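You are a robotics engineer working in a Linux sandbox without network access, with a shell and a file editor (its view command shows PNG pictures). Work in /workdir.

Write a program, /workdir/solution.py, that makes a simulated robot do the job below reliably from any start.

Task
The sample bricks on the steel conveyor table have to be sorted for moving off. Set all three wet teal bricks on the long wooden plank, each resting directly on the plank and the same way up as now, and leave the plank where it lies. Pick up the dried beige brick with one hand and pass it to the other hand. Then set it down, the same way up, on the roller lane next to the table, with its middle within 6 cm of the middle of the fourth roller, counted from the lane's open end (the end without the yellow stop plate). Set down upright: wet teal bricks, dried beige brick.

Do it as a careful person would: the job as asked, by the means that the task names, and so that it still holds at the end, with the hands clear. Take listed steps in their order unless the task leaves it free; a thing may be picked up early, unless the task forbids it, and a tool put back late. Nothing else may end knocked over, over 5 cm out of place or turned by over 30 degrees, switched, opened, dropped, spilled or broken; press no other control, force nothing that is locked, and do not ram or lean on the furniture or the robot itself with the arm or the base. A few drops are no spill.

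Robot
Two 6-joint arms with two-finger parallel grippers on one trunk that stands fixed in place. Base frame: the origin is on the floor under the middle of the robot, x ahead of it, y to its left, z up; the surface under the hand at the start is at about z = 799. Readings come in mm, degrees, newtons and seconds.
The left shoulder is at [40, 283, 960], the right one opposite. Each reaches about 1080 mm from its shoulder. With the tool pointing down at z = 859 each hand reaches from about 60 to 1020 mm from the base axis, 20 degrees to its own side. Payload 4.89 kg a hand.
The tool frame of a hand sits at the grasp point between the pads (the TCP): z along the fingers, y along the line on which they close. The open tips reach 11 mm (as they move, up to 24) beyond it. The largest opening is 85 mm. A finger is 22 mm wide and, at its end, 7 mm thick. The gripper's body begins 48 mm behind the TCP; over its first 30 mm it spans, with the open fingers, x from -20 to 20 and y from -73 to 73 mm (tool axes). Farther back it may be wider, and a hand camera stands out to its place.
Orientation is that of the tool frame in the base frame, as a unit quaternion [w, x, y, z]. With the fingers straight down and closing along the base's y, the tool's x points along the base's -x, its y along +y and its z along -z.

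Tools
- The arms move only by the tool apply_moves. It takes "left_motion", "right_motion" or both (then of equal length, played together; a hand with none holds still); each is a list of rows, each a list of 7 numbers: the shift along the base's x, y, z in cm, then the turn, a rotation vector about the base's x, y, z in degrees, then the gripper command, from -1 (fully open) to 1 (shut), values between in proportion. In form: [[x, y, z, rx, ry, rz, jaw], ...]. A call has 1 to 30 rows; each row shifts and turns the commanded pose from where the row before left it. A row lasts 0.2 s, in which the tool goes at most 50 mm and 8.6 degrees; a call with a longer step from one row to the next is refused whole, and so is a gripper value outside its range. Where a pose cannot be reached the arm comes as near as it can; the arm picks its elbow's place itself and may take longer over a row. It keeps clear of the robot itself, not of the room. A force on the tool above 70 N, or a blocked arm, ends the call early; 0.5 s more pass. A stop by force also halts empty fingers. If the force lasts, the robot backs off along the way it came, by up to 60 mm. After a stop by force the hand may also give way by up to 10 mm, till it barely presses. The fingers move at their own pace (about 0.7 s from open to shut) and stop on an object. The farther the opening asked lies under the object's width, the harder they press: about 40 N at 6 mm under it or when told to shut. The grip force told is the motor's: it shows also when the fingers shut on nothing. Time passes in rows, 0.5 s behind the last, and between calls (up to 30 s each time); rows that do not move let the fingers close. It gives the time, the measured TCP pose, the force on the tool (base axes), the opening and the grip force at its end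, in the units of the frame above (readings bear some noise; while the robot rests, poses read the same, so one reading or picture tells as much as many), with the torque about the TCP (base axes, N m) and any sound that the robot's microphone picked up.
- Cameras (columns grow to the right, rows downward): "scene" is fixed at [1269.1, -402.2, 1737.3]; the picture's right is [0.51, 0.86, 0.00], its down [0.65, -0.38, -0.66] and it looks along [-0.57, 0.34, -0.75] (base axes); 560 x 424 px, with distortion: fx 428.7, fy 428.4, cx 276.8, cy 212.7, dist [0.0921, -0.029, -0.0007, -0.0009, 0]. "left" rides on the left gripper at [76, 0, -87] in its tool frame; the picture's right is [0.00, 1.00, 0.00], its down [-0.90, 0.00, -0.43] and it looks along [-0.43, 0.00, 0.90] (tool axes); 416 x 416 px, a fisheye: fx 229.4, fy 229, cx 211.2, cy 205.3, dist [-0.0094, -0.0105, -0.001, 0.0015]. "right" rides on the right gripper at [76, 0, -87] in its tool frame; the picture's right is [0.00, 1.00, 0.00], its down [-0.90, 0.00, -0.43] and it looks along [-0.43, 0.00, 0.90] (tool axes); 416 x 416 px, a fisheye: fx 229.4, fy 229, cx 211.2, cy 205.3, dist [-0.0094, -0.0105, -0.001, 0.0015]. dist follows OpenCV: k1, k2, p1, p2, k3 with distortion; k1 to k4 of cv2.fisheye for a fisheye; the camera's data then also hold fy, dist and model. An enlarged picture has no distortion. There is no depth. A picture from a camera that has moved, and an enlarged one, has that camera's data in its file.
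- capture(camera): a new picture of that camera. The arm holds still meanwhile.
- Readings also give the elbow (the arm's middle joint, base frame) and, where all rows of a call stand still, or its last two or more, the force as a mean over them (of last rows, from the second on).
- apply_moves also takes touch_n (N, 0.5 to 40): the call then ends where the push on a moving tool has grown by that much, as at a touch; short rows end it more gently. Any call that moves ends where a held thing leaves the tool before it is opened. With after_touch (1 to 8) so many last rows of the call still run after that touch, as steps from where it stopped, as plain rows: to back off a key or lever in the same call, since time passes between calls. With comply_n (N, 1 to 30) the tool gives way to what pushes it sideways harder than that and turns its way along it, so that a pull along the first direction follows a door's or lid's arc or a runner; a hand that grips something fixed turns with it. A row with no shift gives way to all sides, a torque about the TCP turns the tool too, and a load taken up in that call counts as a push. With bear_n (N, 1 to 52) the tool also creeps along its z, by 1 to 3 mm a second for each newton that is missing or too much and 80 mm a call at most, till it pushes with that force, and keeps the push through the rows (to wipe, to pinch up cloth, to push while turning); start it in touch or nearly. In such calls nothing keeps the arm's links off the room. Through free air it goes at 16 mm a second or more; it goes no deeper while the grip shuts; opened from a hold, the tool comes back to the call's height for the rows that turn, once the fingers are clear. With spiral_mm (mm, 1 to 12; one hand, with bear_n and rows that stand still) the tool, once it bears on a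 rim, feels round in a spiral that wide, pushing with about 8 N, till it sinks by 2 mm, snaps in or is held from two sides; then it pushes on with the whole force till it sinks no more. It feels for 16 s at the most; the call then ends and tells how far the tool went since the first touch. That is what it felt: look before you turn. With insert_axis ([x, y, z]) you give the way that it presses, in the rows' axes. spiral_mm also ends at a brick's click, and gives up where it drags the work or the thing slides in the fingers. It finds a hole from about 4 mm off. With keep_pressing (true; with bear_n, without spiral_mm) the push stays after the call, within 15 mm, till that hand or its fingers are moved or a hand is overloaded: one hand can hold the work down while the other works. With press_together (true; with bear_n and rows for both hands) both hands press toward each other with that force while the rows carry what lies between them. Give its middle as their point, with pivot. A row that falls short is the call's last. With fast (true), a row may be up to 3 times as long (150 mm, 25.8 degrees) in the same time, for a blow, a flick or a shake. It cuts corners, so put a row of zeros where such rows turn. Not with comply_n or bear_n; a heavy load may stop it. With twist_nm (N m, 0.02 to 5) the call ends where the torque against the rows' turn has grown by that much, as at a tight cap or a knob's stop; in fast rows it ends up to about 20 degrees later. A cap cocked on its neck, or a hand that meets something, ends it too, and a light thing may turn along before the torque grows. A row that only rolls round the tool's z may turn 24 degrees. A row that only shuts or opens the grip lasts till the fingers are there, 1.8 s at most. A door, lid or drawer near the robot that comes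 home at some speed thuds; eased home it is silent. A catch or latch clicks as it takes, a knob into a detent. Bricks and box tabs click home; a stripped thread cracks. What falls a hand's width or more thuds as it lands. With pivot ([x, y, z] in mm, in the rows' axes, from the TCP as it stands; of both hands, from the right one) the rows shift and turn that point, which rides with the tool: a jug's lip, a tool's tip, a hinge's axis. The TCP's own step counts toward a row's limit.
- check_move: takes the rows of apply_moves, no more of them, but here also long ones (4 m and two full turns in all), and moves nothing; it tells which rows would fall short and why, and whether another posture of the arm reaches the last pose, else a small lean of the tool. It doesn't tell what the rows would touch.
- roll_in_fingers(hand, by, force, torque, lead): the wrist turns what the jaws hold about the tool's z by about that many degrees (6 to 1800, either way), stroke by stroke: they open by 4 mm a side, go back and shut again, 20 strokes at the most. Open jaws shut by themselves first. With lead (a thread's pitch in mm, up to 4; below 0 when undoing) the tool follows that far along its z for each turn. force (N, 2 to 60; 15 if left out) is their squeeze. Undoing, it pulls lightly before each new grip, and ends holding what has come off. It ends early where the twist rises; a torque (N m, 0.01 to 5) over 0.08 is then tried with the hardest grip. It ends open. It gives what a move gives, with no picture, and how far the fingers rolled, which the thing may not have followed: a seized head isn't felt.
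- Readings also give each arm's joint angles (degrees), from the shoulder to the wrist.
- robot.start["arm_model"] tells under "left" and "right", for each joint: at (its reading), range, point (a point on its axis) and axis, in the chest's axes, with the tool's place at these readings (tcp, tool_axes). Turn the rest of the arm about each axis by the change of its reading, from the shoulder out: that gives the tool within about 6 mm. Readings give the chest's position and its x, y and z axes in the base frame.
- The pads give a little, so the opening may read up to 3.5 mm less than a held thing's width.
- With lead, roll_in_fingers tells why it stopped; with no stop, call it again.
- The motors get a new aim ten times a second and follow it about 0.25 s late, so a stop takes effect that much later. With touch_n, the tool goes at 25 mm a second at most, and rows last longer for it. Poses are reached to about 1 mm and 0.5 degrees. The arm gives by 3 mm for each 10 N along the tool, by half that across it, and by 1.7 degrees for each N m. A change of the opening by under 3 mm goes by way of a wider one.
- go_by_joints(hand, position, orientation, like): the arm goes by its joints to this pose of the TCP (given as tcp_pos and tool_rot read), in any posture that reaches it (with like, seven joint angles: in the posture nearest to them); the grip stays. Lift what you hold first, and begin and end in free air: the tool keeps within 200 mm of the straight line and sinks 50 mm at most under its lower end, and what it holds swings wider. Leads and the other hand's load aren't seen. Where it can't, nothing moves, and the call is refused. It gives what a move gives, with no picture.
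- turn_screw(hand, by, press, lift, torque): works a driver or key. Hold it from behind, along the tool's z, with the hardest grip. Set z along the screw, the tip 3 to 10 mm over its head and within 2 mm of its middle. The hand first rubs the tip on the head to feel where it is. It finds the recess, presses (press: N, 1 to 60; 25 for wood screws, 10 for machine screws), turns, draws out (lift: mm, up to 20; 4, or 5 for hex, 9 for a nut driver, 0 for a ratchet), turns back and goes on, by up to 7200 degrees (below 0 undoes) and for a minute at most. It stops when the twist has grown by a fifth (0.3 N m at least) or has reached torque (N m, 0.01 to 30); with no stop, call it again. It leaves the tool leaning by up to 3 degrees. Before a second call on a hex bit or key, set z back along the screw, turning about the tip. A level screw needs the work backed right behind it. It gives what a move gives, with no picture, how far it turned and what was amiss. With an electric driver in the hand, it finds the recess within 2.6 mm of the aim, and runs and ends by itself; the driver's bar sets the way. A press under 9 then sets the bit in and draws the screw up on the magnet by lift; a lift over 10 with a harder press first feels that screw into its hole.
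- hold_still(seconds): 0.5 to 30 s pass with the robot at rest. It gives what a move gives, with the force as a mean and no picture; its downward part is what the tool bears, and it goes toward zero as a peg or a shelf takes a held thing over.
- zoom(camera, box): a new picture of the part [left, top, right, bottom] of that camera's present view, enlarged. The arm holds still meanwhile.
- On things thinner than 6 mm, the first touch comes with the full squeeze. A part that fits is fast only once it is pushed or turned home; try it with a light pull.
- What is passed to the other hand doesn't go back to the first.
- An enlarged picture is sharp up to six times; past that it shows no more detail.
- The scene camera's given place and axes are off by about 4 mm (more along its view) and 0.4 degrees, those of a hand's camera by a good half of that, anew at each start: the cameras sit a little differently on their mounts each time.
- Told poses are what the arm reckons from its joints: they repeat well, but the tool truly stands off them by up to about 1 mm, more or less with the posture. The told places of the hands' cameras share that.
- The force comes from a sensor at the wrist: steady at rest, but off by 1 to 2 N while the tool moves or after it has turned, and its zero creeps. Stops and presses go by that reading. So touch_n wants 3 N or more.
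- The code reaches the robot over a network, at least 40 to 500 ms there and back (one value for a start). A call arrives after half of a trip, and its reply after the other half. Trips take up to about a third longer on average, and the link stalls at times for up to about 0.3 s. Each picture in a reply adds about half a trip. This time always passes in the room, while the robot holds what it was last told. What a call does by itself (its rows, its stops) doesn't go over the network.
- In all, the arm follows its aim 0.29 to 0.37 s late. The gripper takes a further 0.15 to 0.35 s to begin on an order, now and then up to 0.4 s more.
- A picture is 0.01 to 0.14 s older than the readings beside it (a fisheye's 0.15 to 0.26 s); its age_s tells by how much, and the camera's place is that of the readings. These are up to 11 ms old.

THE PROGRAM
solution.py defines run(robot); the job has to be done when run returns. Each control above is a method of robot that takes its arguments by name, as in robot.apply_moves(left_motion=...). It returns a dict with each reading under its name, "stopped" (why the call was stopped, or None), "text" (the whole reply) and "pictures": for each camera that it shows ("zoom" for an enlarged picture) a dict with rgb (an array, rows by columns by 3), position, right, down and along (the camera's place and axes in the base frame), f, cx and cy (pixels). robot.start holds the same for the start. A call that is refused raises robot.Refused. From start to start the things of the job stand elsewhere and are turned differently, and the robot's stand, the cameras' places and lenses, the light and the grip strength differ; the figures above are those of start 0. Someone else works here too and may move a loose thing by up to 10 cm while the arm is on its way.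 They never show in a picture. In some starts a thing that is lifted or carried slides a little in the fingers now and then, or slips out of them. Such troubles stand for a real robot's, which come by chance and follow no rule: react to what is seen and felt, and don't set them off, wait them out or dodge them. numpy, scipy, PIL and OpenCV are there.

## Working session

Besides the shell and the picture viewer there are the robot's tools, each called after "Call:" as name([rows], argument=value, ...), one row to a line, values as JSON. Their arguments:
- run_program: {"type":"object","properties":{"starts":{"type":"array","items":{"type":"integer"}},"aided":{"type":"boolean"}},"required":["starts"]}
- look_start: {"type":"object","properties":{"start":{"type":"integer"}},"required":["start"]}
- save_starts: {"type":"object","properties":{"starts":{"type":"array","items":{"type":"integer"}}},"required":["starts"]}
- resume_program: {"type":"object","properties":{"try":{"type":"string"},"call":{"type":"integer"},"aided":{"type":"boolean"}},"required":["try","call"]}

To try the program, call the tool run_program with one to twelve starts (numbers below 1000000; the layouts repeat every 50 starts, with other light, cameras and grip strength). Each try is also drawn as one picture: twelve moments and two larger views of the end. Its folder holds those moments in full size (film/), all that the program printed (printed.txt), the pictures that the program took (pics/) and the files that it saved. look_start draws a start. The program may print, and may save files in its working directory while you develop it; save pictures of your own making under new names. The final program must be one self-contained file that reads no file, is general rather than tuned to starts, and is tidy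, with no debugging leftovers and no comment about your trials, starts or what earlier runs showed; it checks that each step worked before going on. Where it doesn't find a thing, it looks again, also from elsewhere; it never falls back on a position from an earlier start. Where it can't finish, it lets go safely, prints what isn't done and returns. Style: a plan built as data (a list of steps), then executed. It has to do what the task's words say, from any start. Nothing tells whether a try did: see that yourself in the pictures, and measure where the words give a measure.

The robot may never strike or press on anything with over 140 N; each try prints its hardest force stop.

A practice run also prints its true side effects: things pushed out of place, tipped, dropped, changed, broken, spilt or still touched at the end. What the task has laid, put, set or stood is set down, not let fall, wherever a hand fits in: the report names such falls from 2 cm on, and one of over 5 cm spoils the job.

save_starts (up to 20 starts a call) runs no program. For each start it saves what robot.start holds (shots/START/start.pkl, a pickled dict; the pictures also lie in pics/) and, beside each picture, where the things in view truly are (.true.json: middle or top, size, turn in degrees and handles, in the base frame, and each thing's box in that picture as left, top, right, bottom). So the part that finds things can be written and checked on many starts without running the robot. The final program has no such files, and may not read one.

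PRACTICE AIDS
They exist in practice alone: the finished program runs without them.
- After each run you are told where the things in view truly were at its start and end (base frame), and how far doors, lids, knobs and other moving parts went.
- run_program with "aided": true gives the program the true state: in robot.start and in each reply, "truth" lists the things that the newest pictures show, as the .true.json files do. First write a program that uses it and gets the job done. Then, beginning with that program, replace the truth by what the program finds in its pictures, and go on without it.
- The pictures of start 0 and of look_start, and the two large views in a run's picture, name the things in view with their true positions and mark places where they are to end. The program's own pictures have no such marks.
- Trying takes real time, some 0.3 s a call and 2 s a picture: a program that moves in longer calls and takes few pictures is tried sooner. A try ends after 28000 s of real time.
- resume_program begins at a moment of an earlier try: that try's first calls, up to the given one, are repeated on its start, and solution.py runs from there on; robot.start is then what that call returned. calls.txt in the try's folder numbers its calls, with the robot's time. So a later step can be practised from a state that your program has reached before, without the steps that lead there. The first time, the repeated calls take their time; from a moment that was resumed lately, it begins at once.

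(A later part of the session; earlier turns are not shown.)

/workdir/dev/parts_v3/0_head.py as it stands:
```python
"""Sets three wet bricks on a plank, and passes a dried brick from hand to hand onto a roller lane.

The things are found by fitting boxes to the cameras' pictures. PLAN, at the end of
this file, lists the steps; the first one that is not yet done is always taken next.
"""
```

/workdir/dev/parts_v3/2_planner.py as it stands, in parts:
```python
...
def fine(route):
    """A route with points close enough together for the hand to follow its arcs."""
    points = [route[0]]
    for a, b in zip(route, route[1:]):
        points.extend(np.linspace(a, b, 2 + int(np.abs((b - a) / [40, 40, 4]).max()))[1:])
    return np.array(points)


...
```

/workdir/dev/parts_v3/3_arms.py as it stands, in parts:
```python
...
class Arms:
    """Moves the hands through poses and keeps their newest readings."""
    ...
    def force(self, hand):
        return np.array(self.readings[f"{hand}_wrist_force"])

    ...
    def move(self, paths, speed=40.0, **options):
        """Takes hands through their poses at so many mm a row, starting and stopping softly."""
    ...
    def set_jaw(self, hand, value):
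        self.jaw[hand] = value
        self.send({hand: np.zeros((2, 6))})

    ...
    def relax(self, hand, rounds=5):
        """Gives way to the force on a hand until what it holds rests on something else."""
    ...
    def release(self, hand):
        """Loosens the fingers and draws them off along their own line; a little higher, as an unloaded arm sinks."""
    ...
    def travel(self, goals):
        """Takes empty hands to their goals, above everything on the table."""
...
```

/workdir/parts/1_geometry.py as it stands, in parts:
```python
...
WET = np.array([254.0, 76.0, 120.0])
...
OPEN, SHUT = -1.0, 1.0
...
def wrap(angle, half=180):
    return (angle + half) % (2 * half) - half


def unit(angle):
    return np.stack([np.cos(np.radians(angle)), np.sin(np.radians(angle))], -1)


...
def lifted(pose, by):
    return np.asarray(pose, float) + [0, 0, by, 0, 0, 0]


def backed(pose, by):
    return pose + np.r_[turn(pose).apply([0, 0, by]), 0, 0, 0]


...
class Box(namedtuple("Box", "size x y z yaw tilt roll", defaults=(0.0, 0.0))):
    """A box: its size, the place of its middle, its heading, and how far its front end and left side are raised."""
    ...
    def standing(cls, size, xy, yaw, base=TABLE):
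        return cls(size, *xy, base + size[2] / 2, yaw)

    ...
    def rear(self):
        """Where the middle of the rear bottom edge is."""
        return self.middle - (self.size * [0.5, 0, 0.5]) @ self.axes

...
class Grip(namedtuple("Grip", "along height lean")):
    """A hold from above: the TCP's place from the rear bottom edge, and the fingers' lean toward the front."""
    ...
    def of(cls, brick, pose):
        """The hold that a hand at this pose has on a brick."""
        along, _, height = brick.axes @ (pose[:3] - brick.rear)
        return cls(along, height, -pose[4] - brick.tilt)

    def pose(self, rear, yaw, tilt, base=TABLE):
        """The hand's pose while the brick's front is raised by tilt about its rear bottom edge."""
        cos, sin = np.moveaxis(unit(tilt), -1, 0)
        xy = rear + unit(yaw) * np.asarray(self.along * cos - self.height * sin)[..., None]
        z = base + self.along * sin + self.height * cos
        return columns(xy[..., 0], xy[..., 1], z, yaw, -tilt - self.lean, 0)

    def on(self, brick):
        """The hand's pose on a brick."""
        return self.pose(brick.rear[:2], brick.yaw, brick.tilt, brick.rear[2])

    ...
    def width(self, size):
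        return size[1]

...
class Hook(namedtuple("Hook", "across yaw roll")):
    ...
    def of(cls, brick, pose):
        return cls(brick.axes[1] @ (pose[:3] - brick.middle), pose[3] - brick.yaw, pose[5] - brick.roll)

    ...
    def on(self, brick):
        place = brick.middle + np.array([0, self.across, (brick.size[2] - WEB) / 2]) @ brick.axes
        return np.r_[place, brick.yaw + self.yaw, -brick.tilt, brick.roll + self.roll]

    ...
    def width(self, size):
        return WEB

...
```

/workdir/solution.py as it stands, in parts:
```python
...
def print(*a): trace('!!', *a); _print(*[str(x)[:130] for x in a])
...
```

```bash
cd /workdir; grep -v 'relax\|release\|close_on' runs/029_start105/trace.txt | cut -c1-200 | head -70
```

```text
11 survey [611.5 359.  860. ] y-24 e1 | [729.4 -70.4 860. ] y-6 e1 | [633.3 122.3 860. ] y-12 e1 | [678.7 718.7 856.5] y-56 e2 | [954.5 300.5 811. ] y0 e1 r4 [ 656. -332.] F0 [-2 -4 -4] [0 0 0]
   plan ['c574 y359 -24>111 n3 o66 l22', 'c752 y122 -12>-71 n8 o66 l22', 'c1484 y-70 -6>-239 n7 o82 l28']
36 load_wet l [663 338 946 -23 -13   0] F [ -2  -1 -24] w 75.9 g 21 | [594 367 889] y-23 t14 in [-87   0 -39] 
39 load_wet l [681 411 946   0 -15   0] F [  2  -2 -22] w 75.9 g 20 | [605 411 886] y0 t13 in [-89  -1 -39] 
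   grip left [211.   99.9   2.1]  true [214.4 101.3   1.6]
43 load_wet l [778 410 962   0 -17   0] F [ 0 -1 -1] w 37.2 g 2 | [670 410 860] y0 t0 in [-134    0  -66] STOP stopped in row 12 (left hand): the held thing left the tool; the commanded pose is now th
!! While trying to set the first wet brick on the plank: stopped in row 12 (left hand): the held thing left the tool; the commanded pose is now the measured one
60 survey [670.3 412.2 860. ] y0 e2 | [730.1 -70.3 860. ] y-6 e0 | [634.  122.5 860. ] y-12 e0 | [679.2 719.7 856.5] y-57 e3 | [957.9 300.9 811. ] y-0 e3 r4 [ 656. -332.] F0 [-2 -5 -4] [1 0 0]
   plan ['c438 y412 0>108 n3 o66 l22', 'c770 y122 -12>-74 n8 o66 l22', 'c1577 y-70 -6>-239 n9 o82 l28']
84 load_wet l [726 412 945   0 -13   0] F [ -4  -2 -26] w 75.9 g 20 | [650 411 888] y0 t13 in [-87  -1 -38] 
85 load_wet l [728 411 944   0 -14   0] F [ -3  -1 -25] w 75.9 g 21 | [651 411 886] y0 t13 in [-89  -1 -38] 
   grip left [212.6  97.5   1.1]  true [215.2  99.7   1.1]
90 load_wet l [825 408 963  -1 -17   0] F [-1  0  0] w 45.2 g 1 | [715 410 860] y-1 t0 in [-134    0  -67] STOP stopped in row 12 (left hand): the held thing left the tool; the commanded pose is now t
!! While trying to set the first wet brick on the plank: stopped in row 12 (left hand): the held thing left the tool; the commanded pose is now the measured one
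106 survey [716.1 412.3 860. ] y-1 e3 | [730.1 -70.3 860. ] y-6 e0 | [633.8 122.5 860. ] y-12 e1 | [679.1 719.9 856.5] y-57 e3 | [957.5 300.8 811. ] y-0 e3 r4 [ 656. -332.] F0 [-2 -4 -4] [0 0 0]
   plan ['c705 y122 -12>-74 n5 o66 l22', 'c393 y412 -1>112 n3 o66 l22', 'c1576 y-70 -6>-239 n9 o82 l28']
131 load_wet l [690 113 943 -12 -13   0] F [ -2  -4 -24] w 75.9 g 20 | [615 128 887] y168 t13 in [-87  -1 -38] 
136 load_wet l [717 231 946  21 -14   0] F [ -5  -3 -26] w 75.9 g 21 | [637 200 875] y-159 t7 in [-101    0  -48] 
   grip left [218.1 118.1   7.4]  true [221.  119.5   7.4]
!! While trying to set the first wet brick on the plank: the brick has slid to the finger tips and needs a new grip
162 survey [638.3 200.1 860. ] y21 e0 | [715.7 411.9 860. ] y-1 e2 | [730.6 -70.6 860. ] y-6 e1 | [678.7 719.6 856.5] y-56 e3 | [957.7 300.7 811. ] y-0 e3 r4 [ 656. -332.] F0 [-2 -4 -5] [0 0 0]
   plan ['c555 y200 21>-75 n4 o66 l22', 'c393 y412 -1>112 n3 o66 l22', 'c1584 y-71 -6>-239 n9 o82 l28']
186 load_wet l [690 222 946  21 -14   0] F [ -3  -2 -24] w 75.9 g 22 | [618 194 888] y-159 t13 in [-88  -1 -38] 
189 load_wet l [819 268 954  20 -15   0] F [0 1 1] w 35.6 g 2 | [709 230 860] y-160 t0 in [-137    2  -60] STOP stopped in row 13 (left hand): the held thing left the tool; the commanded pose is now t
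!! While trying to set the first wet brick on the plank: stopped in row 13 (left hand): the held thing left the tool; the commanded pose is now the measured one
206 survey [709.8 230.8 860. ] y20 e1 | [716.1 412.4 860. ] y-1 e3 | [730.7 -70.4 860. ] y-6 e1 | [679.1 720.2 856.5] y-57 e3 | [957.7 301.1 811. ] y-0 e3 r4 [ 656. -332.] F0 [-1 -1 -2] [ 0  0 -1]
   plan ['c476 y231 20>-74 n4 o66 l22', 'c393 y412 -1>112 n3 o66 l22', 'c1579 y-70 -6>-239 n9 o82 l28']
230 load_wet l [762 252 946  20 -13   0] F [ -1  -2 -24] w 75.9 g 21 | [690 225 888] y-159 t13 in [-88   0 -38] 
233 load_wet l [859 284 962  20 -15   0] F [-2  0  1] w 42.4 g 2 | [749 247 860] y-160 t0 in [-139    3  -67] STOP stopped in row 11 (left hand): the held thing left the tool; the commanded pose is no
!! While trying to set the first wet brick on the plank: stopped in row 11 (left hand): the held thing left the tool; the commanded pose is now the measured one
250 survey [715.9 411.9 860. ] y-1 e2 | [750.  248.1 860. ] y20 e2 | [730.7 -70.6 860. ] y-6 e1 | [678.6 719.6 856.5] y-56 e3 | [962.3 301.3 811. ] y0 e3 r4 [ 656. -332.] F0 [-1 -2 -4] [ 0  0 -1]
   plan ['c399 y412 -1>114 n3 o66 l22', 'c557 y248 20>-97 n3 o72 l26', 'c1764 y-71 -6>-225 n12 o82 l28']
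276 load_wet l [771 413 944  -1 -13   0] F [ -4  -2 -25] w 75.9 g 21 | [694 413 887] y-1 t13 in [-88  -1 -38] 
277 load_wet l [774 416 944   0 -14   0] F [ -3  -3 -24] w 75.9 g 21 | [696 415 886] y0 t13 in [-90   0 -37] 
   grip left [210.8  93.5   0.7]  true [215.8  99.    1.1]
281 load_wet l [880 415 959  -1 -16   0] F [-1 -2  0] w 30.4 g 2 | [761 416 860] y0 t0 in [-141   -1  -62] STOP stopped in row 12 (left hand): the held thing left the tool; the commanded pose is now t
!! While trying to set the first wet brick on the plank: stopped in row 12 (left hand): the held thing left the tool; the commanded pose is now the measured one
298 survey [762.6 417.8 860. ] y-0 e2 | [749.7 248.4 860. ] y20 e2 | [731.  -70.3 860. ] y-6 e1 | [678.6 719.6 856.5] y-56 e3 | [967.7 301.6 811. ] y-1 e3 r4 [ 656. -332.] F0 [-1 -3 -3] [0 0 0]
   plan ['c354 y418 -0>114 n3 o66 l22', 'c565 y248 20>-101 n3 o72 l26', 'c1790 y-70 -6>-224 n9 o82 l28']
323 load_wet l [818 419 945   0 -13   0] F [ -3  -1 -26] w 75.9 g 21 | [741 418 887] y0 t13 in [-88  -1 -39] 
324 load_wet l [820 418 944   0 -14   0] F [ -3  -2 -25] w 75.9 g 20 | [742 418 885] y0 t12 in [-90   0 -38] 
   grip left [210.6  95.8   1.7]  true [215.7 101.3   2.4]
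330 load_wet l [974 415 994  -1 -28   1] F [ 0 -2 -1] w 30.7 g 2 | [880 417 881] y-1 t10 in [-136    0  -55] STOP stopped in row 17 (left hand): the held thing left the tool; the commanded pose is now
!! While trying to set the first wet brick on the plank: stopped in row 17 (left hand): the held thing left the tool; the commanded pose is now the measured one
347 survey [749.7 249.1 860. ] y20 e2 | [881.6 419.8 881.1] y-1 t10 e3 | [730.9 -70.1 860. ] y-6 e1 | [678.7 721.  856.5] y-57 e4 | [969.8 301.8 811. ] y-1 e3 r4 [ 656. -332.] F0 [-1 -2 -4] [0 0 0]
   plan ['c568 y249 20>-103 n3 o72 l26', 'c226 y420 -1>116 n3 o66 l22', 'c1787 y-70 -6>-225 n9 o82 l28']
374 load_wet l [791 266 944  20 -13   0] F [  0  -1 -26] w 75.9 g 21 | [730 244 885] y-160 t12 in [-77   0 -42] 
376 load_wet l [803 203 940  -1 -14   0] F [  2   0 -23] w 75.9 g 21 | [737 204 880] y179 t10 in [-78   0 -42] 
   grip left [197.4 104.1   4.7]  true [202.9 107.    4.2]
380 load_wet l [854 202 967  -1 -21   0] F [2 1 0] w 48.1 g 2 | [762 205 860] y180 t0 in [-124    1  -68] STOP stopped in row 10 (left hand): the held thing left the tool; the commanded pose is now th
!! While trying to set the first wet brick on the plank: stopped in row 10 (left hand): the held thing left the tool; the commanded pose is now the measured one
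397 survey [763.7 205.6 860. ] y-0 e2 | [882.2 418.6 881.1] y-0 t10 e2 | [731.3 -70.3 860. ] y-6 e1 | [678.3 719.3 856.5] y-56 e2 | [971.8 301.5 811. ] y-0 e3 r4 [ 656. -332.] F0 [ 0 -1 -4] [0 0 0]
   plan ['c594 y206 -0>-86 n5 o72 l26', 'c225 y419 -0>116 n3 o66 l22', 'c1826 y-70 -6>-209 n11 o82 l28']
423 load_wet l [808 208 943   0 -14   0] F [ -2  -2 -26] w 75.9 g 20 | [743 207 885] y180 t12 in [-77  -1 -41] 
427 load_wet l [856 218 944   0 -14   0] F [  0   1 -16] w 75.9 g 21 | [779 217 872] y-180 t5 in [-92  -1 -51] 
   grip left [204.8 119.9   8.7]  true [210.  124.9   9. ]
!! While trying to set the first wet brick on the plank: the brick has slid to the finger tips and needs a new grip
!! Not done: set the first wet brick on the plank; set the second wet brick on the plank; set the third wet brick on the plank; pick up the dried brick; pass the dried brick to the other hand; set the
```

```bash
cd /workdir; grep -v 'relax\|release\|close_on' runs/029_start50/trace.txt | cut -c1-200 | sed -n 18,75p; for r in runs/029*; do echo $r $(grep -m1 -o ' g [1-9][0-9]* ' $r/trace.txt); done
```

```text
169 load_wet l [638 -12 941  21 -14   0] F [ -6  -1 -27] w 76.0 g 21 | [567 -39 871] y-159 t5 in [-91   0 -50] 
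   grip left [209.5 122.2   8.9]  true [208.8 124.3   9. ]
!! While trying to set the third wet brick on the plank: the brick has slid to the finger tips and needs a new grip
198 survey [860.4 311.4 882. ] y-0 e1 | [566.5 -39.2 860. ] y21 e1 | [850.7 143.2 882. ] y-0 e1 | [528.4 606.4 856.5] y77 e2 | [891.4 249.4 811. ] y-0 e2 r4 [ 560. -380.] F0 [-1  0 -2] [ 1  0 -1]
   plan ['c891 y-39 21>-298 n6 o82 l28']
223 load_wet l [598 -26 941  21 -14   0] F [ -2   0 -27] w 76.0 g 21 | [549 -45 886] y-159 t12 in [-64  -1 -41] 
225 load_wet l [668  -6 952  20 -15  -1] F [-1  0  0] w 36.0 g 2 | [595 -28 860] y-159 t0 in [-97   4 -70] STOP stopped in row 9 (left hand): the held thing left the tool; the commanded pose is now th
!! While trying to set the third wet brick on the plank: stopped in row 9 (left hand): the held thing left the tool; the commanded pose is now the measured one
245 survey [594.3 -28.6 860. ] y21 e1 | [860.4 311.2 882. ] y-0 e1 | [850.8 143.2 882. ] y-0 e1 | [528.3 606.3 856.5] y77 e1 | [891.5 249.3 811. ] y-0 e3 r4 [ 560. -380.] F0 [-1  0 -2] [ 1  0 -1]
   plan ['c809 y-29 21>-283 n5 o72 l26']
271 load_wet l [634 -11 942  21 -13   1] F [ -4  -1 -26] w 76.0 g 20 | [576 -34 887] y-159 t13 in [-74  -1 -39] 
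274 load_wet l [719  10 956  18 -15  -1] F [-1  0  0] w 36.8 g 2 | [634 -14 860] y-160 t0 in [-111    5  -70] STOP stopped in row 11 (left hand): the held thing left the tool; the commanded pose is no
!! While trying to set the third wet brick on the plank: stopped in row 11 (left hand): the held thing left the tool; the commanded pose is now the measured one
293 survey [860.4 311.4 882. ] y-0 e1 | [850.8 143.2 882. ] y-0 e1 | [633.2 -14.7 860. ] y20 e1 | [528.2 606.6 856.5] y77 e2 | [891.8 249.5 811. ] y-1 e3 r4 [ 560. -380.] F0 [ 0  0 -2] [ 1  1 -1]
   plan ['c792 y-15 20>-300 n4 o82 l28']
317 load_wet l [664  -2 941  20 -14   0] F [ -3   1 -28] w 76.0 g 21 | [615 -19 886] y-160 t12 in [-64   0 -41] 
321 load_wet l [763 -34 950   5 -15   0] F [-1  0  0] w 40.0 g 1 | [678 -41 860] y-175 t0 in [-106    1  -66] STOP stopped in row 16 (left hand): the held thing left the tool; the commanded pose is no
!! While trying to set the third wet brick on the plank: stopped in row 16 (left hand): the held thing left the tool; the commanded pose is now the measured one
340 survey [678.1 -41.8 860. ] y5 e1 | [860.3 311.5 882. ] y-0 e1 | [850.7 143.5 882. ] y-0 e1 | [528.1 606.5 856.5] y77 e2 | [891.6 249.3 811. ] y-0 e3 r4 [ 560. -380.] F0 [-1  0 -2] [0 1 0]
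   plan ['c679 y-42 5>-301 n3 o82 l28']
366 load_wet l [711 -37 942   5 -14   0] F [ -1  -1 -26] w 76.0 g 21 | [659 -41 886] y-175 t12 in [-64   0 -42] 
368 load_wet l [748 -49 938   0 -14   0] F [  1   1 -23] w 76.0 g 20 | [686 -50 871] y-180 t5 in [-76  -1 -50] 
   grip left [194.5 119.4   8.5]  true [194.6 121.2   8.9]
!! While trying to set the third wet brick on the plank: the brick has slid to the finger tips and needs a new grip
392 survey [860.5 311.4 882. ] y-0 e2 | [851.  143.2 882. ] y-0 e1 | [680.7 -42.2 860. ] y4 e14 | [528.2 606.5 856.5] y77 e2 | [892.  249.3 811. ] y-1 e3 r4 [ 560. -380.] F0 [-2  0 -2] [ 0  1 -1]
   plan ['c673 y-42 4>-301 n3 o82 l28']
!! While trying to set the third wet brick on the plank: something has been moved
420 survey [860.4 311.5 882. ] y-0 e1 | [850.9 143.1 882. ] y-0 e1 | [680.5 -42.6 860. ] y4 e14 | [528.4 606.6 856.5] y77 e2 | [892.1 249.5 811. ] y-1 e3 r4 [ 560. -380.] F0 [-2  1 -2] [1 1 0]
   plan ['c672 y-43 4>-301 n3 o82 l28']
!! While trying to set the third wet brick on the plank: something has been moved
448 survey [860.3 311.4 882. ] y-0 e1 | [850.8 143.2 882. ] y-0 e1 | [718.8 -50.2 872.9] y0 t6 e34 | [528.4 606.4 856.5] y77 e2 | [891.6 249.1 811. ] y-1 e3 r4 [ 560. -380.] F0 [-1  0 -2] [ 1  1 -1]
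   plan ['c700 y-50 0>-302 n3 o82 l28']
473 load_wet l [760 -49 933   0 -13   0] F [  7  -2 -18] w 76.0 g 21 | [675 -49 882] y-180 t10 in [-95   0 -30] 
475 load_wet l [802 -50 941  -1 -13   0] F [ -5   0 -24] w 76.0 g 20 | [715 -49 882] y179 t10 in [-98   0 -37] 
   grip left [182.8 101.    2.2]  true [222.5 102.8   3.4]
480 load_wet l [862 -51 960  -1 -23   0] F [ -6  -1 -23] w 76.0 g 21 | [776 -49 885] y179 t12 in [-109    0  -35] 
484 load_wet l [903 -51 938   0 -28   0] F [-18   4   1] w 76.0 g 20 | [798 -50 882] y179 t0 in [-119    0    0] 
505 survey [860.6 311.6 882. ] y-0 e1 | [788.5 -50.3 879.5] y-1 t9 e1 | [851.1 143.3 882. ] y-0 e1 | [528.3 606.7 856.5] y77 e2 | [892.  249.2 811. ] y-1 e2 r4 [ 560. -380.] F0 [-1  0 -3] [ 1  1 -1]
   plan ['c539 y-50 -1>-299 n3 o82 l28']
529 load_wet l [832 -49 933  -1 -14   0] F [  4   0 -23] w 76.0 g 20 | [781 -48 885] y179 t12 in [-61   0 -33] 
531 load_wet l [828 -49 946  -1 -15   0] F [ -2   1 -29] w 76.0 g 20 | [778 -48 890] y179 t15 in [-63   0 -41] 
   grip left [189.9 101.1   0.1]  true [189.7 100.7   0.2]
535 load_wet l [868 -50 967   0 -21   0] F [ -5   1 -24] w 76.0 g 20 | [808 -50 883] y180 t11 in [-87   0 -57] 
538 load_wet l [911 -51 944  -1 -29   0] F [-16   0   7] w 76.0 g 20 | [824 -50 882] y179 t0 in [-107    0  -13] 
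563 survey [860.6 311.4 882. ] y-0 e1 | [825.1 -50.5 882. ] y-1 e1 | [851.1 143.3 882. ] y-0 e1 | [528.3 606.6 856.5] y77 e2 | [891.7 249.3 811. ] y-1 e2 r4 [ 560. -380.] F0 [ 0  0 -3] [1 0 0]
591 pinch_dr l [ 531  608  949 -103   -4    1] F [1 0 0] w 22.0 g 0 | [529 599 856] y77 t0 in [  3  -1 -93] STOP stopped in row 25 (left hand): the held thing left the tool; the commanded pose is now 
!! While trying to pick up the dried brick: stopped in row 25 (left hand): the held thing left the tool; the commanded pose is now the measured one
610 survey [860.3 311.4 882. ] y-0 e1 | [851.  142.8 882. ] y-0 e1 | [824.8 -50.9 882. ] y-1 e1 | [529.3 600.4 856.5] y77 e2 | [891.5 249.1 811. ] y-1 e2 r4 [ 560. -380.] F0 [-1  0 -5] [ 1  0 -1]
639 pinch_dr l [ 531  604  947 -103   -5    0] F [ 1 -1 -1] w 41.2 g 2 | [527 593 856] y77 t0 in [  4  -1 -92] STOP stopped in row 25 (left hand): the held thing left the tool; the commanded pose is n
!! While trying to pick up the dried brick: stopped in row 25 (left hand): the held thing left the tool; the commanded pose is now the measured one
658 survey [860.8 311.3 882. ] y-0 e1 | [851.3 143.1 882. ] y-0 e1 | [825.1 -50.7 882. ] y-1 e1 | [527.7 594.8 856.5] y77 e2 | [892.1 249.1 811. ] y-1 e2 r4 [ 560. -380.] F0 [-1  1 -5] [1 0 0]
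682 turn_dri l [526 595 892  40   0   0] F [-2  0 -6] w 73.6 g 21 | [524 593 856] y45 t0 in [ -3   0 -36] 
688 turn_dri l [526 595 893   2   0   0] F [ 2  0 -4] w 76.9 g 21 | [520 594 856] y13 t0 in [ -6  -1 -37] 
707 survey [860.6 311.2 882. ] y-0 e1 | [824.9 -50.8 882. ] y-1 e1 | [851.  142.9 882. ] y-0 e1 | [519.9 594.9 856.5] y13 e1 | [891.7 249.2 811. ] y-1 e2 r4 [ 560. -380.] F0 [ 0 -1 -1] [1 1 0]
732 carry l [516 619 915  13   0 -90] F [  0   0 -31] w 42.0 g 21 | [521 594 879] y13 t1 in [ -1  36 -25] 
   grip left [ 24.9   0.6 -91. ]  err [ 0.1  1.  -0.4] yaw -0.4 roll 1.0/1
734 carry l [516 619 915  13   0 -90] F [  0  -1 -31] w 42.0 g 20 | [520 594 879] y13 t1 in [ -1  36 -25] 
   grip left [ 24.6   0.7 -91. ]  err [ 0.7  1.6 -0.2] yaw -0.5 roll 1.0/1
runs/029_start102 g 25
runs/029_start105 g 21
runs/029_start107 g 24
runs/029_start108 g 37
runs/029_start109 g 25
runs/029_start110 g 29
runs/029_start111 g 29
runs/029_start123 g 33
runs/029_start50 g 21
runs/029_start52 g 23
runs/029_start72 g 21
runs/029_start79 g 22
```

```bash
cd /workdir; sed -n 1,32p runs/029_start105/calls.txt | tr '\n' ';'; echo; sed -n 1,12p runs/029_start105/trace.txt | cut -c1-170; cat dev/exp5.py | head -40
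```

```text
1 3.4 s apply_moves;2 3.5 s capture;3 3.6 s capture;4 7.1 s apply_moves;5 7.3 s capture;6 10.8 s apply_moves;7 10.8 s capture;8 10.9 s capture;9 11.2 s capture;10 23.5 s apply_moves;11 23.6 s capture;12 23.6 s capture;13 25.6 s apply_moves;14 25.6 s capture;15 25.7 s capture;16 27.4 s apply_moves;17 30.6 s apply_moves;18 32.6 s apply_moves;19 36.1 s apply_moves;20 39.1 s apply_moves;21 39.2 s capture;22 39.3 s capture;23 39.9 s capture;24 40.0 s capture;25 43.4 s apply_moves;26 44.4 s hold_still;27 45.9 s apply_moves;28 47.7 s apply_moves;29 49.4 s apply_moves;30 52.8 s apply_moves;31 52.9 s capture;32 53.0 s capture;
11 survey [611.5 359.  860. ] y-24 e1 | [729.4 -70.4 860. ] y-6 e1 | [633.3 122.3 860. ] y-12 e1 | [678.7 718.7 856.5] y-56 e2 | [954.5 300.5 811. ] y0 e1 r4 [ 656. -332.
   plan ['c574 y359 -24>111 n3 o66 l22', 'c752 y122 -12>-71 n8 o66 l22', 'c1484 y-70 -6>-239 n7 o82 l28']
33 close_on l [690 324 895 -24   0   0] F [ 0 -4  2] w 75.9 g 21 | [611 358 860] y-23 t0 in [-86  -1 -35] 
36 load_wet l [663 338 946 -23 -13   0] F [ -2  -1 -24] w 75.9 g 21 | [594 367 889] y-23 t14 in [-87   0 -39] 
39 load_wet l [681 411 946   0 -15   0] F [  2  -2 -22] w 75.9 g 20 | [605 411 886] y0 t13 in [-89  -1 -39] 
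   grip left [211.   99.9   2.1]  true [214.4 101.3   1.6]
43 load_wet l [778 410 962   0 -17   0] F [ 0 -1 -1] w 37.2 g 2 | [670 410 860] y0 t0 in [-134    0  -66] STOP stopped in row 12 (left hand): the held thing left the tool
!! While trying to set the first wet brick on the plank: stopped in row 12 (left hand): the held thing left the tool; the commanded pose is now the measured one
46 release l [778 410 961   0 -17   0] F [-1 -2 -2] w 16.1 g 0 | [670 410 860] y0 t0 in [-133    0  -65] 
48 release l [ 766  410 1005    0  -17    0] F [ 0 -1 -2] w 16.1 g 0 | [670 410 860] y0 t0 in [-134   -1 -111] 
49 release l [ 763  409 1030    0  -17    0] F [-1 -2 -1] w 16.1 g 0 | [670 410 860] y0 t0 in [-139    0 -136] 
60 survey [670.3 412.2 860. ] y0 e2 | [730.1 -70.3 860. ] y-6 e0 | [634.  122.5 860. ] y-12 e0 | [679.2 719.7 856.5] y-57 e3 | [957.9 300.9 811. ] y-0 e3 r4 [ 656. -332.]

np.set_printoptions(precision=1, suppress=True, linewidth=220)
def run(robot):
    A = Arms(robot); h = 'left'; out = open('trace.txt', 'w')
    def P(*a): print(*a, file=out, flush=True)
    def dry(): return [t for t in A.readings['truth'] if 'dried' in t['name']][0]
    def box():
        A.readings['truth'] = robot.capture(camera=h)['truth']; t = dry()
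        return Box.standing(DRY, t['centre'][:2], wrap(t['yaw'], 90))
    def note(tag):
        t = dry(); p = A.pose(h)
        P(tag, p, 'F', A.force(h), 'M', np.round(A.readings[h + '_moment'], 2).tolist(), 'w', A.width(h), 'g', A.readings[h + '_grasp_force'], '|', t['centre'], t['yaw'], t['tilt'], t['foot_top_z'][0], 'in', turn(p).inv().apply(t['centre'] - p[:3]))
    A.travel({h: [560, 600, 1100, 0, 0, 0]})
    b = box(); G = Grip(119.5, 88, 0); g = G.on(b)
    A.travel({h: backed(g, 70)}); A.move({h: [g]}, speed=5, touch_n=7); A.set_jaw(h, SHUT); note('shut')
    A.move({h: [lifted(g, 7)]}, speed=3); note('up')
    A.move({h: [[510, 640, g[2] + 7, 0, 0, 0]]}, speed=10); note('dragged')
    A.relax(h); A.release(h); b = box(); note('free')
    def at(off, up=0, roll=-90): return np.r_[b.middle + [0, 35.5 + off, 34.5 + up] @ b.axes, b.yaw, 0, roll]
    A.move({h: [lifted(A.pose(h), 60), at(100, 100), at(60)]}, speed=30); A.set_jaw(h, 1 - 2 * 57 / 85); note('before'); P(A.readings[h + '_joint angles'])
    robot.capture(camera=h); robot.capture(camera='scene')
    A.move({h: [at(26)]}, speed=10); note('near'); robot.capture(camera=h)
    try: A.move({h: [at(-18)]}, speed=3, touch_n=5)
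    except Trouble as e: P('touch')
    note('in'); robot.capture(camera=h)
    A.set_jaw(h, SHUT); note('shut'); robot.capture(camera=h)
    with suppress(Trouble):
        for up in (3, 3, 3, 6, 20):
            A.move({h: [lifted(A.pose(h), up)]}, speed=3); note('up')
        robot.capture(camera=h); p = A.pose(h)
        for d in ([0, 60, 0, 0, 0, 0], [0, 0, 0, 0, 0, 0], [0, 0, 20, 0, 0, 12], [0, 0, 25, 0, 0, 25], [0, 60, 25, 0, 0, 25], [0, 0, 25, 0, 0, 35], [0, 0, 0, 0, 0, 0]):
            A.move({h: [p + d]}, speed=12); note('carry')
        A.relax(h, 25); note('down')
    A.set_jaw(h, 1 - 2 * 57 / 85); note('open')
    with suppress(Trouble): A.move({h: [backed(A.pose(h), 50)]}, speed=8)
    note('out')
```

```bash
cd /workdir; cat > dev/exp6.py <<'E'

np.set_printoptions(precision=1, suppress=True, linewidth=220)
CONFIGS = [(212, 25, 14, 4, 0), (212, 25, 14, 14, 0), (212, 25, 14, 40, 0), (238, 25, 14, 14, 0), (238, 25, 14, 40, 0), (212, 32, 14, 14, 0), (212, 38, 14, 14, 0),
           (212, 25, 6, 14, 0), (212, 25, 26, 14, 0), (187, 25, 14, 40, 0), (212, 25, 14, 14, 14), (212, 25, 14, 14, -14)]
def run(robot):
    A = Arms(robot); h = 'left'; out = open('trace.txt', 'w')
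    def P(*a): print(*a, file=out, flush=True)
    def wet(): return [t for t in A.readings['truth'] if 'wet' in t['name'] and t['centre'][1] > 280][0]
    def box():
        A.readings['truth'] = robot.capture(camera=h)['truth']; t = wet()
        return Box.standing(WET, t['centre'][:2], wrap(t['yaw'], 90))
    def note(tag):
        t = wet(); p = A.pose(h); T = Box(WET, *t['centre'], p[3], t['tilt'])
        P('  ', tag, round(A.readings['time_s'], 1), 'F', A.force(h), 'w', A.width(h), 'g', A.readings[h + '_grasp_force'], '| rear', T.rear[:2], t['tilt'], 'grip', np.array(Grip.of(T, p)))
    A.travel({h: [660, 360, 1100, 0, 0, 0]})
    for along, depth, tilt, speed, lean in CONFIGS:
        P(along, depth, tilt, speed, lean)
        b = box(); G = Grip(212, 95, 0)
        A.move({h: [backed(G.on(b), 60)]}); A.move({h: [G.on(b)]}, speed=10); A.set_jaw(h, SHUT)
        way = fine(np.array([[*b.rear[:2], b.yaw], [*b.rear[:2], 0], [470, b.rear[1], 0]]))
        A.move({h: [lifted(p, 3) for p in G.pose(way[:, :2], way[:, 2], 0)]}, speed=14); note('flat')
        A.relax(h); A.release(h)
        b = box(); G = Grip(along, 120 - depth, lean)
        try:
            A.move({h: [backed(G.on(b), 60)]}); A.move({h: [G.on(b)]}, speed=10, touch_n=8); A.set_jaw(h, SHUT); note('shut')
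            A.move({h: [lifted(G.pose(b.rear[:2], b.yaw, t), min(t, 5)) for t in np.linspace(0, tilt, 5)]}, speed=7); note('up')
            for d in (50, 130):
                A.move({h: [G.pose(b.rear[:2] + d * unit(b.yaw), b.yaw, tilt)]}, speed=speed); note('pull')
            A.move({h: [G.pose(b.rear[:2] + d * unit(b.yaw), b.yaw, 5)]}, speed=7)
        except Trouble as e: P('  ', str(e)[:60]); note('stop')
        A.relax(h, 25); A.release(h)
E
cat parts/0_head.py parts/1_geometry.py parts/2_planner.py parts/3_arms.py dev/exp6.py > solution.py
```

```text
(no output)
```

Call:
resume_program(try="029_start105", call=9, aided=true)

```text
start 105: the program ran to its end; ended at 452 s after 253 calls; force stops 0; side effects: none; picture: runs/030_start105/film.png
truly, at the start (base frame, mm): wet brick middle [611.0, 358.0, 860.0], turned -23.0 degrees; wooden plank middle [955.0, 300.0, 811.0], turned 0.0 degrees; wet brick middle [730.0, -70.0, 860.0], turned -6.0 degrees; wet brick middle [634.0, 122.0, 860.0], turned 168.0 degrees; dried brick middle [678.0, 717.0, 856.0], turned 124.0 degrees; roller lane top [620.0, -330.0, 800.0], turned -90.0 degrees; third lane roller middle [613.0, -330.0, 780.0], turned to 0.0 degrees (shut 0.0, open 360.0); fourth lane roller middle [657.0, -330.0, 780.0], turned to 0.0 degrees (shut 0.0, open 360.0); second lane roller middle [569.0, -330.0, 780.0], turned to 0.0 degrees (shut 0.0, open 360.0); fifth lane roller middle [701.0, -330.0, 780.0], turned to 0.0 degrees (shut 0.0, open 360.0); first lane roller middle [525.0, -330.0, 780.0], turned to 0.0 degrees (shut 0.0, open 360.0); sixth lane roller middle [745.0, -330.0, 780.0], turned to 0.0 degrees (shut 0.0, open 360.0); seventh lane roller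 middle [789.0, -330.0, 780.0], turned to 0.0 degrees (shut 0.0, open 360.0); eighth lane roller middle [833.0, -330.0, 780.0], turned to 0.0 degrees (shut 0.0, open 360.0); ninth lane roller middle [877.0, -330.0, 780.0], turned to 0.0 degrees (shut 0.0, open 360.0); tenth lane roller middle [921.0, -330.0, 780.0], turned to 0.0 degrees (shut 0.0, open 360.0)
truly, at the end (base frame, mm): wet brick middle [646.0, 382.0, 860.0], turned 0.0 degrees; wooden plank middle [955.0, 300.0, 811.0], turned 0.0 degrees; wet brick middle [730.0, -70.0, 860.0], turned -6.0 degrees; wet brick middle [634.0, 122.0, 860.0], turned 168.0 degrees; dried brick middle [678.0, 717.0, 856.0], turned 124.0 degrees; roller lane top [620.0, -330.0, 800.0], turned -90.0 degrees
truly, parts that move: third lane roller turns from 0 (shut) to 360 (open) degrees: 0 at the start, 0 to 0 on the way, 0 at the end; fourth lane roller turns from 0 (shut) to 360 (open) degrees: 0 at the start, 0 to 0 on the way, 0 at the end; second lane roller turns from 0 (shut) to 360 (open) degrees: 0 at the start, 0 to 0 on the way, 0 at the end; fifth lane roller turns from 0 (shut) to 360 (open) degrees: 0 at the start, 0 to 0 on the way, 0 at the end; first lane roller turns from 0 (shut) to 360 (open) degrees: 0 at the start, 0 to 0 on the way, 0 at the end; sixth lane roller turns from 0 (shut) to 360 (open) degrees: 0 at the start, 0 to 0 on the way, 0 at the end; seventh lane roller turns from 0 (shut) to 360 (open) degrees: 0 at the start, 0 to 0 on the way, 0 at the end; eighth lane roller turns from 0 (shut) to 360 (open) degrees: 0 at the start, 0 to 0 on the way, 0 at the end
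```

```bash
cd /workdir; cat runs/030*/trace.txt
```

```text
212 25 14 4 0
   flat 24.1 F [ 9.  -0.1 -5.5] w 75.9 g 20.8 | rear [474.  407.5] 0 grip [211.2  96.4   0.3]
   shut 36.8 F [0.3 1.2 0.1] w 75.9 g 20.9 | rear [474. 408.] 0 grip [212.1  94.9   0.5]
   up 40.4 F [ -4.1  -0.1 -25.2] w 75.9 g 21.0 | rear [470.8 407.8] 13 grip [212.4  99.5   0.2]
   stopped in row 15 (left hand): the held thing left the tool;
   stop 45.3 F [-1.2 -0.3 -0.3] w 0.0 g 17.1 | rear [487.  407.2] 0 grip [222.3 157.6  15.2]
212 25 14 14 0
   flat 58.1 F [11.1  0.4 -4.9] w 75.9 g 20.7 | rear [473.  406.8] 0 grip [212.1  95.4   0.3]
   shut 72.0 F [0.2 0.7 0.5] w 75.9 g 21.3 | rear [473.  406.5] 0 grip [212.3  94.9  -0.3]
   up 75.5 F [ -2.8  -0.2 -24.7] w 75.9 g 20.6 | rear [471.3 405.8] 14 grip [213.8  99.7  -0.2]
   pull 77.3 F [ -2.7  -1.6 -24.2] w 75.9 g 21.3 | rear [493.7 405. ] 5 grip [223.8 125.8   8.9]
   stopped in row 5 (left hand): the held thing left the tool; 
   stop 79.8 F [-0.1 -0.4 -0.6] w 0.0 g 17.3 | rear [497.  405.3] 0 grip [232.2 149.8  14.4]
212 25 14 40 0
   flat 92.8 F [11.3 -0.8 -7.4] w 75.9 g 20.7 | rear [472.  404.5] 0 grip [212.4  95.5   0.5]
   shut 105.9 F [0.3 3.4 1.3] w 75.9 g 20.8 | rear [472.  404.5] 0 grip [212.   95.3  -0.2]
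   up 109.3 F [ -2.    2.  -23.4] w 75.9 g 20.7 | rear [469.8 403.4] 13 grip [212.2 100.6   0.8]
   pull 110.8 F [ -4.9  -0.7 -25.3] w 75.9 g 20.7 | rear [500.3 402.5] 7 grip [219.9 117.7   6.4]
   stopped in row 5 (left hand): the held thing left the tool; 
   stop 113.4 F [-0.2 -0.6 -0.2] w 0.0 g 16.9 | rear [522.  402.8] 0 grip [248.3 157.   15.4]
238 25 14 14 0
   flat 126.4 F [11.3 -0.1 -8.4] w 75.9 g 20.8 | rear [473.  399.2] 0 grip [211.9  95.2   0.6]
   shut 139.5 F [-0.2  3.9  3.7] w 75.9 g 20.9 | rear [473.  399.2] 0 grip [238.1  96.1  -0.3]
   up 143.0 F [ -5.2  -1.1 -22.6] w 75.9 g 20.8 | rear [471.3 399.9] 14 grip [237.3  97.4  -0.3]
   pull 145.0 F [ -4.7   0.4 -21.8] w 75.9 g 20.8 | rear [513.8 398.7] 11 grip [241.6 105.7   2.7]
   pull 147.2 F [ -6.8  -0.1 -23.4] w 75.9 g 20.8 | rear [592.3 399.8] 10 grip [242.4 108.6   4.4]
238 25 14 40 0
   flat 170.5 F [11.9  1.2 -4.1] w 75.9 g 20.7 | rear [474.  398.8] 0 grip [210.8  95.9   0.6]
   shut 183.8 F [0.3 0.9 0. ] w 75.9 g 21.1 | rear [474.  398.3] 0 grip [238.7  95.7  -0. ]
   up 187.2 F [ -3.4   0.2 -23.3] w 75.9 g 20.6 | rear [471.3 397.8] 14 grip [238.9  96.8  -0.9]
   pull 188.7 F [ -4.7  -0.1 -23.8] w 75.9 g 20.5 | rear [520.8 396.7] 13 grip [239.9  99.    1. ]
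   pull 190.1 F [ -3.6  -0.3 -21.9] w 75.9 g 20.7 | rear [583.6 398. ] 8 grip [248.  116.3   6.3]
212 32 14 14 0
   flat 212.3 F [ 9.8 -0.2 -6.4] w 75.9 g 21.0 | rear [472.  395.3] 0 grip [212.1  95.4   0.1]
   shut 225.0 F [0.7 3.6 1.5] w 76.4 g 20.7 | rear [472.  394.2] 0 grip [212.4  89.3   0.2]
   up 228.4 F [ -2.1   1.1 -24.1] w 75.9 g 20.0 | rear [468.8 395.7] 13 grip [213.3  95.1   0.6]
   pull 230.4 F [ -3.1   2.2 -22.4] w 75.9 g 20.7 | rear [488.2 393.8] 2 grip [224.  126.9  12.1]
   stopped in row 5 (left hand): the held thing left the tool; 
   stop 232.9 F [-0.3  0.5 -0.9] w 0.0 g 16.5 | rear [492.  393.5] 0 grip [240.2 148.   14.7]
212 38 14 14 0
   flat 245.5 F [ 8.9 -0.8 -6.6] w 75.9 g 20.6 | rear [472.  393.8] 0 grip [212.   95.3   0.3]
   shut 258.2 F [ 2.1 -0.5  5.2] w 80.3 g 19.2 | rear [472.  393.5] 0 grip [212.3  85.2   0.3]
   up 261.6 F [ -3.2  -0.2 -24.7] w 75.9 g 21.0 | rear [468.3 392.7] 10 grip [208.6  96.3   3.2]
   pull 263.5 F [ -4.5   0.8 -24.8] w 75.9 g 20.2 | rear [493.2 392.3] 2 grip [219.1 123.5  12.3]
   pull 265.7 F [-10.7   0.3 -15. ] w 75.9 g 20.6 | rear [563. 393.] 0 grip [223.4 134.3  14.6]
212 25 6 14 0
   flat 286.0 F [10.  -0.2 -6.8] w 75.9 g 20.5 | rear [473.  393.3] 0 grip [211.8  95.3   0.5]
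   shut 298.9 F [ 0.4 -0.8 -0.2] w 75.9 g 20.9 | rear [473.  392.7] 0 grip [212.5  95.   -0.2]
   up 301.0 F [ -2.4   1.7 -25.5] w 75.9 g 20.6 | rear [471.  393.2] 6 grip [212.3  95.8  -0.6]
   pull 302.9 F [ -2.9   0.1 -24.3] w 75.9 g 20.7 | rear [506.  391.2] 0 grip [218.5 118.9   6.2]
   pull 305.1 F [ -8.4   0.1 -15.4] w 75.9 g 20.9 | rear [584.  392.3] 0 grip [218.8 119.4   6. ]
212 25 26 14 0
   flat 323.2 F [10.8 -0.3 -6.1] w 75.9 g 20.6 | rear [474.  390.3] 0 grip [211.1  96.2   0.3]
   shut 337.2 F [-1.2 -0.1  0.7] w 75.9 g 20.3 | rear [474.  389.7] 0 grip [212.4  94.6   0. ]
   up 342.5 F [ -1.    0.5 -23.7] w 75.9 g 20.4 | rear [471.3 389.9] 25 grip [215.1 101.2   0.4]
   pull 344.3 F [ -3.4  -1.2 -23.2] w 75.9 g 20.2 | rear [484.9 388.8] 15 grip [227.5 123.6  11.1]
   stopped in row 6 (left hand): the held thing left the tool; 
   stop 347.0 F [-1.8 -0.4  0.1] w 0.0 g 16.9 | rear [487.  389.9] 0 grip [223.  189.9  27. ]
187 25 14 40 0
   flat 359.8 F [ 6.  -1.4 -7.3] w 75.9 g 20.6 | rear [472.  386.7] 0 grip [212.2  95.    0.1]
   shut 372.9 F [-0.7  4.4 -0.4] w 75.9 g 20.9 | rear [472.  386.7] 0 grip [187.2  94.8  -0.1]
   up 376.4 F [  0.9   0.4 -26.8] w 75.9 g 20.9 | rear [466.8 386.4] 11 grip [188.2 107.5   2.4]
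   stopped in row 4 (left hand): the held thing left the tool; 
   stop 379.2 F [-1.   0.  -1.4] w 0.0 g 16.8 | rear [482.  385.9] 0 grip [199.1 148.7  14.9]
212 25 14 14 14
   flat 391.6 F [11.7 -0.7 -9.3] w 75.9 g 20.2 | rear [474.  385.5] 0 grip [211.7  95.5   0.3]
   shut 405.3 F [-1.   1.3  0. ] w 75.9 g 20.8 | rear [474. 385.] 0 grip [212.5  94.1  14. ]
   up 408.7 F [ -3.3  -0.2 -24.5] w 75.9 g 20.3 | rear [471.3 384.8] 14 grip [215.3  99.9  13.7]
   pull 410.6 F [ -3.9   0.3 -23.3] w 75.9 g 20.8 | rear [487.3 384.8] 3 grip [226.4 131.3  25.2]
   stopped in row 4 (left hand): the held thing left the tool; 
   stop 412.9 F [-1.9  0.1 -0.7] w 0.0 g 15.1 | rear [489.  385.1] 0 grip [233.9 154.9  29. ]
212 25 14 14 -14
   flat 425.8 F [ 9.3  1.4 -5.9] w 75.9 g 20.6 | rear [473. 383.] 0 grip [211.8  96.    0.3]
   shut 438.9 F [-0.6  0.8 -0.1] w 75.9 g 21.3 | rear [473.  383.5] 0 grip [211.7  95.4 -13.8]
   up 442.4 F [ -3.5   0.  -25.8] w 75.9 g 20.9 | rear [470.8 383.4] 13 grip [212.3  99.9 -13.5]
   pull 444.2 F [ -5.6  -0.1 -25.1] w 75.9 g 20.3 | rear [503.3 381.5] 7 grip [218.6 118.6  -6.8]
   stopped in row 6 (left hand): the held thing left the tool; 
   stop 447.0 F [-1.  -1.3 -1.1] w 0.0 g 16.5 | rear [519.  381.5] 0 grip [233.7 157.2   0.5]
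```

```bash
cd /workdir; cat > dev/exp7.py <<'E'

np.set_printoptions(precision=1, suppress=True, linewidth=220)
def run(robot):
    A = Arms(robot); h = 'left'; out = open('trace.txt', 'w'); T = {}
    def P(*a): print(*a, file=out, flush=True)
    def see():
        for t in A.readings.get('truth') or []:
            if 'plank' in t['name']: T['plank'] = t
    def wet(): return min([t for t in A.readings['truth'] if 'wet' in t['name']], key=lambda t: abs(t['centre'][1] - Y))
    def box():
        A.readings['truth'] = robot.capture(camera='scene')['truth']; see(); t = wet()
        return Box(WET, *t['centre'], wrap(t['yaw'], 90), t['tilt'])
    def note(tag):
        see(); t = wet(); p = A.pose(h); B = Box(WET, *t['centre'], p[3], t['tilt'])
        P('  ', tag, 'F', A.force(h), 'g', A.readings[h + '_grasp_force'], '| rear', B.rear, t['yaw'], t['tilt'], 'grip', np.array(Grip.of(B, p)), 'plank', T['plank']['centre'], T['plank']['yaw'])
    A.readings['truth'] = robot.capture(camera='scene')['truth']; see()
    ys = sorted([t['centre'][1] for t in A.readings['truth'] if 'wet' in t['name']])
    for Y in ys[::-1][:2]:
        b = box(); G = Grip(236, 95, 0); pl = T['plank']; lip = pl['centre'][0] - 80
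        try:
            A.travel({h: backed(G.on(b), 60)}); A.move({h: [G.on(b)]}, speed=10); A.set_jaw(h, SHUT)
            way = fine(np.array([[*b.rear[:2], b.yaw], [*b.rear[:2], 0], [lip - 264, b.rear[1], 0]]))
            A.move({h: [lifted(p, 4) for p in G.pose(way[:, :2], way[:, 2], 0)]}, speed=14); note('flat')
            r = way[-1, :2]
            A.move({h: [lifted(G.pose(r, 0, t), 5) for t in np.linspace(1, 10, 5)]}, speed=7); note('up')
            A.move({h: [lifted(G.pose(r + [55, 0], 0, 10), 5)]}, speed=14); note('pull')
            A.move({h: [G.pose(r + [55, 0], 0, 6)]}, speed=7); note('down')
            A.relax(h, 25); A.release(h)
            b = box(); G = Grip(20, 95, -b.tilt)
            A.travel({h: backed(G.on(b), 60)}); A.move({h: [G.on(b)]}, speed=10, touch_n=8); A.set_jaw(h, SHUT); note('rear')
            up = G.pose(b.rear[:2], b.yaw, 0, 822)
            A.move({h: [lifted(up, 5)]}, speed=5); note('level')
            for d in np.linspace(0, lip - 47 - b.rear[0], 5)[1:]:
                A.move({h: [lifted(G.pose(b.rear[:2] + [d, 0], b.yaw, 0, 822), 5)]}, speed=10); note('push')
        except Trouble as e: P('  ', str(e)[:60]); note('stop')
        A.relax(h, 25); A.release(h); box(); note('end')
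E
cat parts/0_head.py parts/1_geometry.py parts/2_planner.py parts/3_arms.py dev/exp7.py > solution.py
```

```text
(no output)
```

Call:
resume_program(try="029_start105", call=9, aided=true)

```text
start 105: the program ran to its end; ended at 126 s after 60 calls; force stops 0; side effects: none; picture: runs/031_start105/film.png
truly, at the start (base frame, mm): wet brick middle [611.0, 358.0, 860.0], turned -23.0 degrees; wooden plank middle [955.0, 300.0, 811.0], turned 0.0 degrees; wet brick middle [730.0, -70.0, 860.0], turned -6.0 degrees; wet brick middle [634.0, 122.0, 860.0], turned 168.0 degrees; dried brick middle [678.0, 717.0, 856.0], turned 124.0 degrees; roller lane top [620.0, -330.0, 800.0], turned -90.0 degrees; third lane roller middle [613.0, -330.0, 780.0], turned to 0.0 degrees (shut 0.0, open 360.0); fourth lane roller middle [657.0, -330.0, 780.0], turned to 0.0 degrees (shut 0.0, open 360.0); second lane roller middle [569.0, -330.0, 780.0], turned to 0.0 degrees (shut 0.0, open 360.0); fifth lane roller middle [701.0, -330.0, 780.0], turned to 0.0 degrees (shut 0.0, open 360.0); first lane roller middle [525.0, -330.0, 780.0], turned to 0.0 degrees (shut 0.0, open 360.0); sixth lane roller middle [745.0, -330.0, 780.0], turned to 0.0 degrees (shut 0.0, open 360.0); seventh lane roller middle [789.0, -330.0, 780.0], turned to 0.0 degrees (shut 0.0, open 360.0); eighth lane roller middle [833.0, -330.0, 780.0], turned to 0.0 degrees (shut 0.0, open 360.0); ninth lane roller middle [877.0, -330.0, 780.0], turned to 0.0 degrees (shut 0.0, open 360.0); tenth lane roller middle [921.0, -330.0, 780.0], turned to 0.0 degrees (shut 0.0, open 360.0)
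truly, at the end (base frame, mm): wet brick middle [953.0, 406.0, 882.0], turned 0.0 degrees; wooden plank middle [956.0, 300.0, 811.0], turned 0.0 degrees; wet brick middle [730.0, -70.0, 860.0], turned -6.0 degrees; wet brick middle [955.0, 147.0, 882.0], turned -180.0 degrees; dried brick middle [678.0, 717.0, 856.0], turned 124.0 degrees; roller lane top [620.0, -330.0, 800.0], turned -90.0 degrees; spanner middle [1125.0, 90.0, 804.0], turned -98.0 degrees; rubber mallet middle [1145.0, 420.0, 829.0], turned -86.0 degrees; speed dial middle [1282.0, 160.0, 975.0], turned to 0.0 degrees (shut -60.0, open 60.0); clamp switch middle [1282.0, 60.0, 975.0], turned to -45.0 degrees (shut -45.0, open 45.0)
truly, parts that move: third lane roller turns from 0 (shut) to 360 (open) degrees: 0 at the start, 0 to 0 on the way, 0 at the end; fourth lane roller turns from 0 (shut) to 360 (open) degrees: 0 at the start, 0 to 0 on the way, 0 at the end; second lane roller turns from 0 (shut) to 360 (open) degrees: 0 at the start, 0 to 0 on the way, 0 at the end; fifth lane roller turns from 0 (shut) to 360 (open) degrees: 0 at the start, 0 to 0 on the way, 0 at the end; first lane roller turns from 0 (shut) to 360 (open) degrees: 0 at the start, 0 to 0 on the way, 0 at the end; sixth lane roller turns from 0 (shut) to 360 (open) degrees: 0 at the start, 0 to 0 on the way, 0 at the end; seventh lane roller turns from 0 (shut) to 360 (open) degrees: 0 at the start, 0 to 0 on the way, 0 at the end; eighth lane roller turns from 0 (shut) to 360 (open) degrees: 0 at the start, 0 to 0 on the way, 0 at the end
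```

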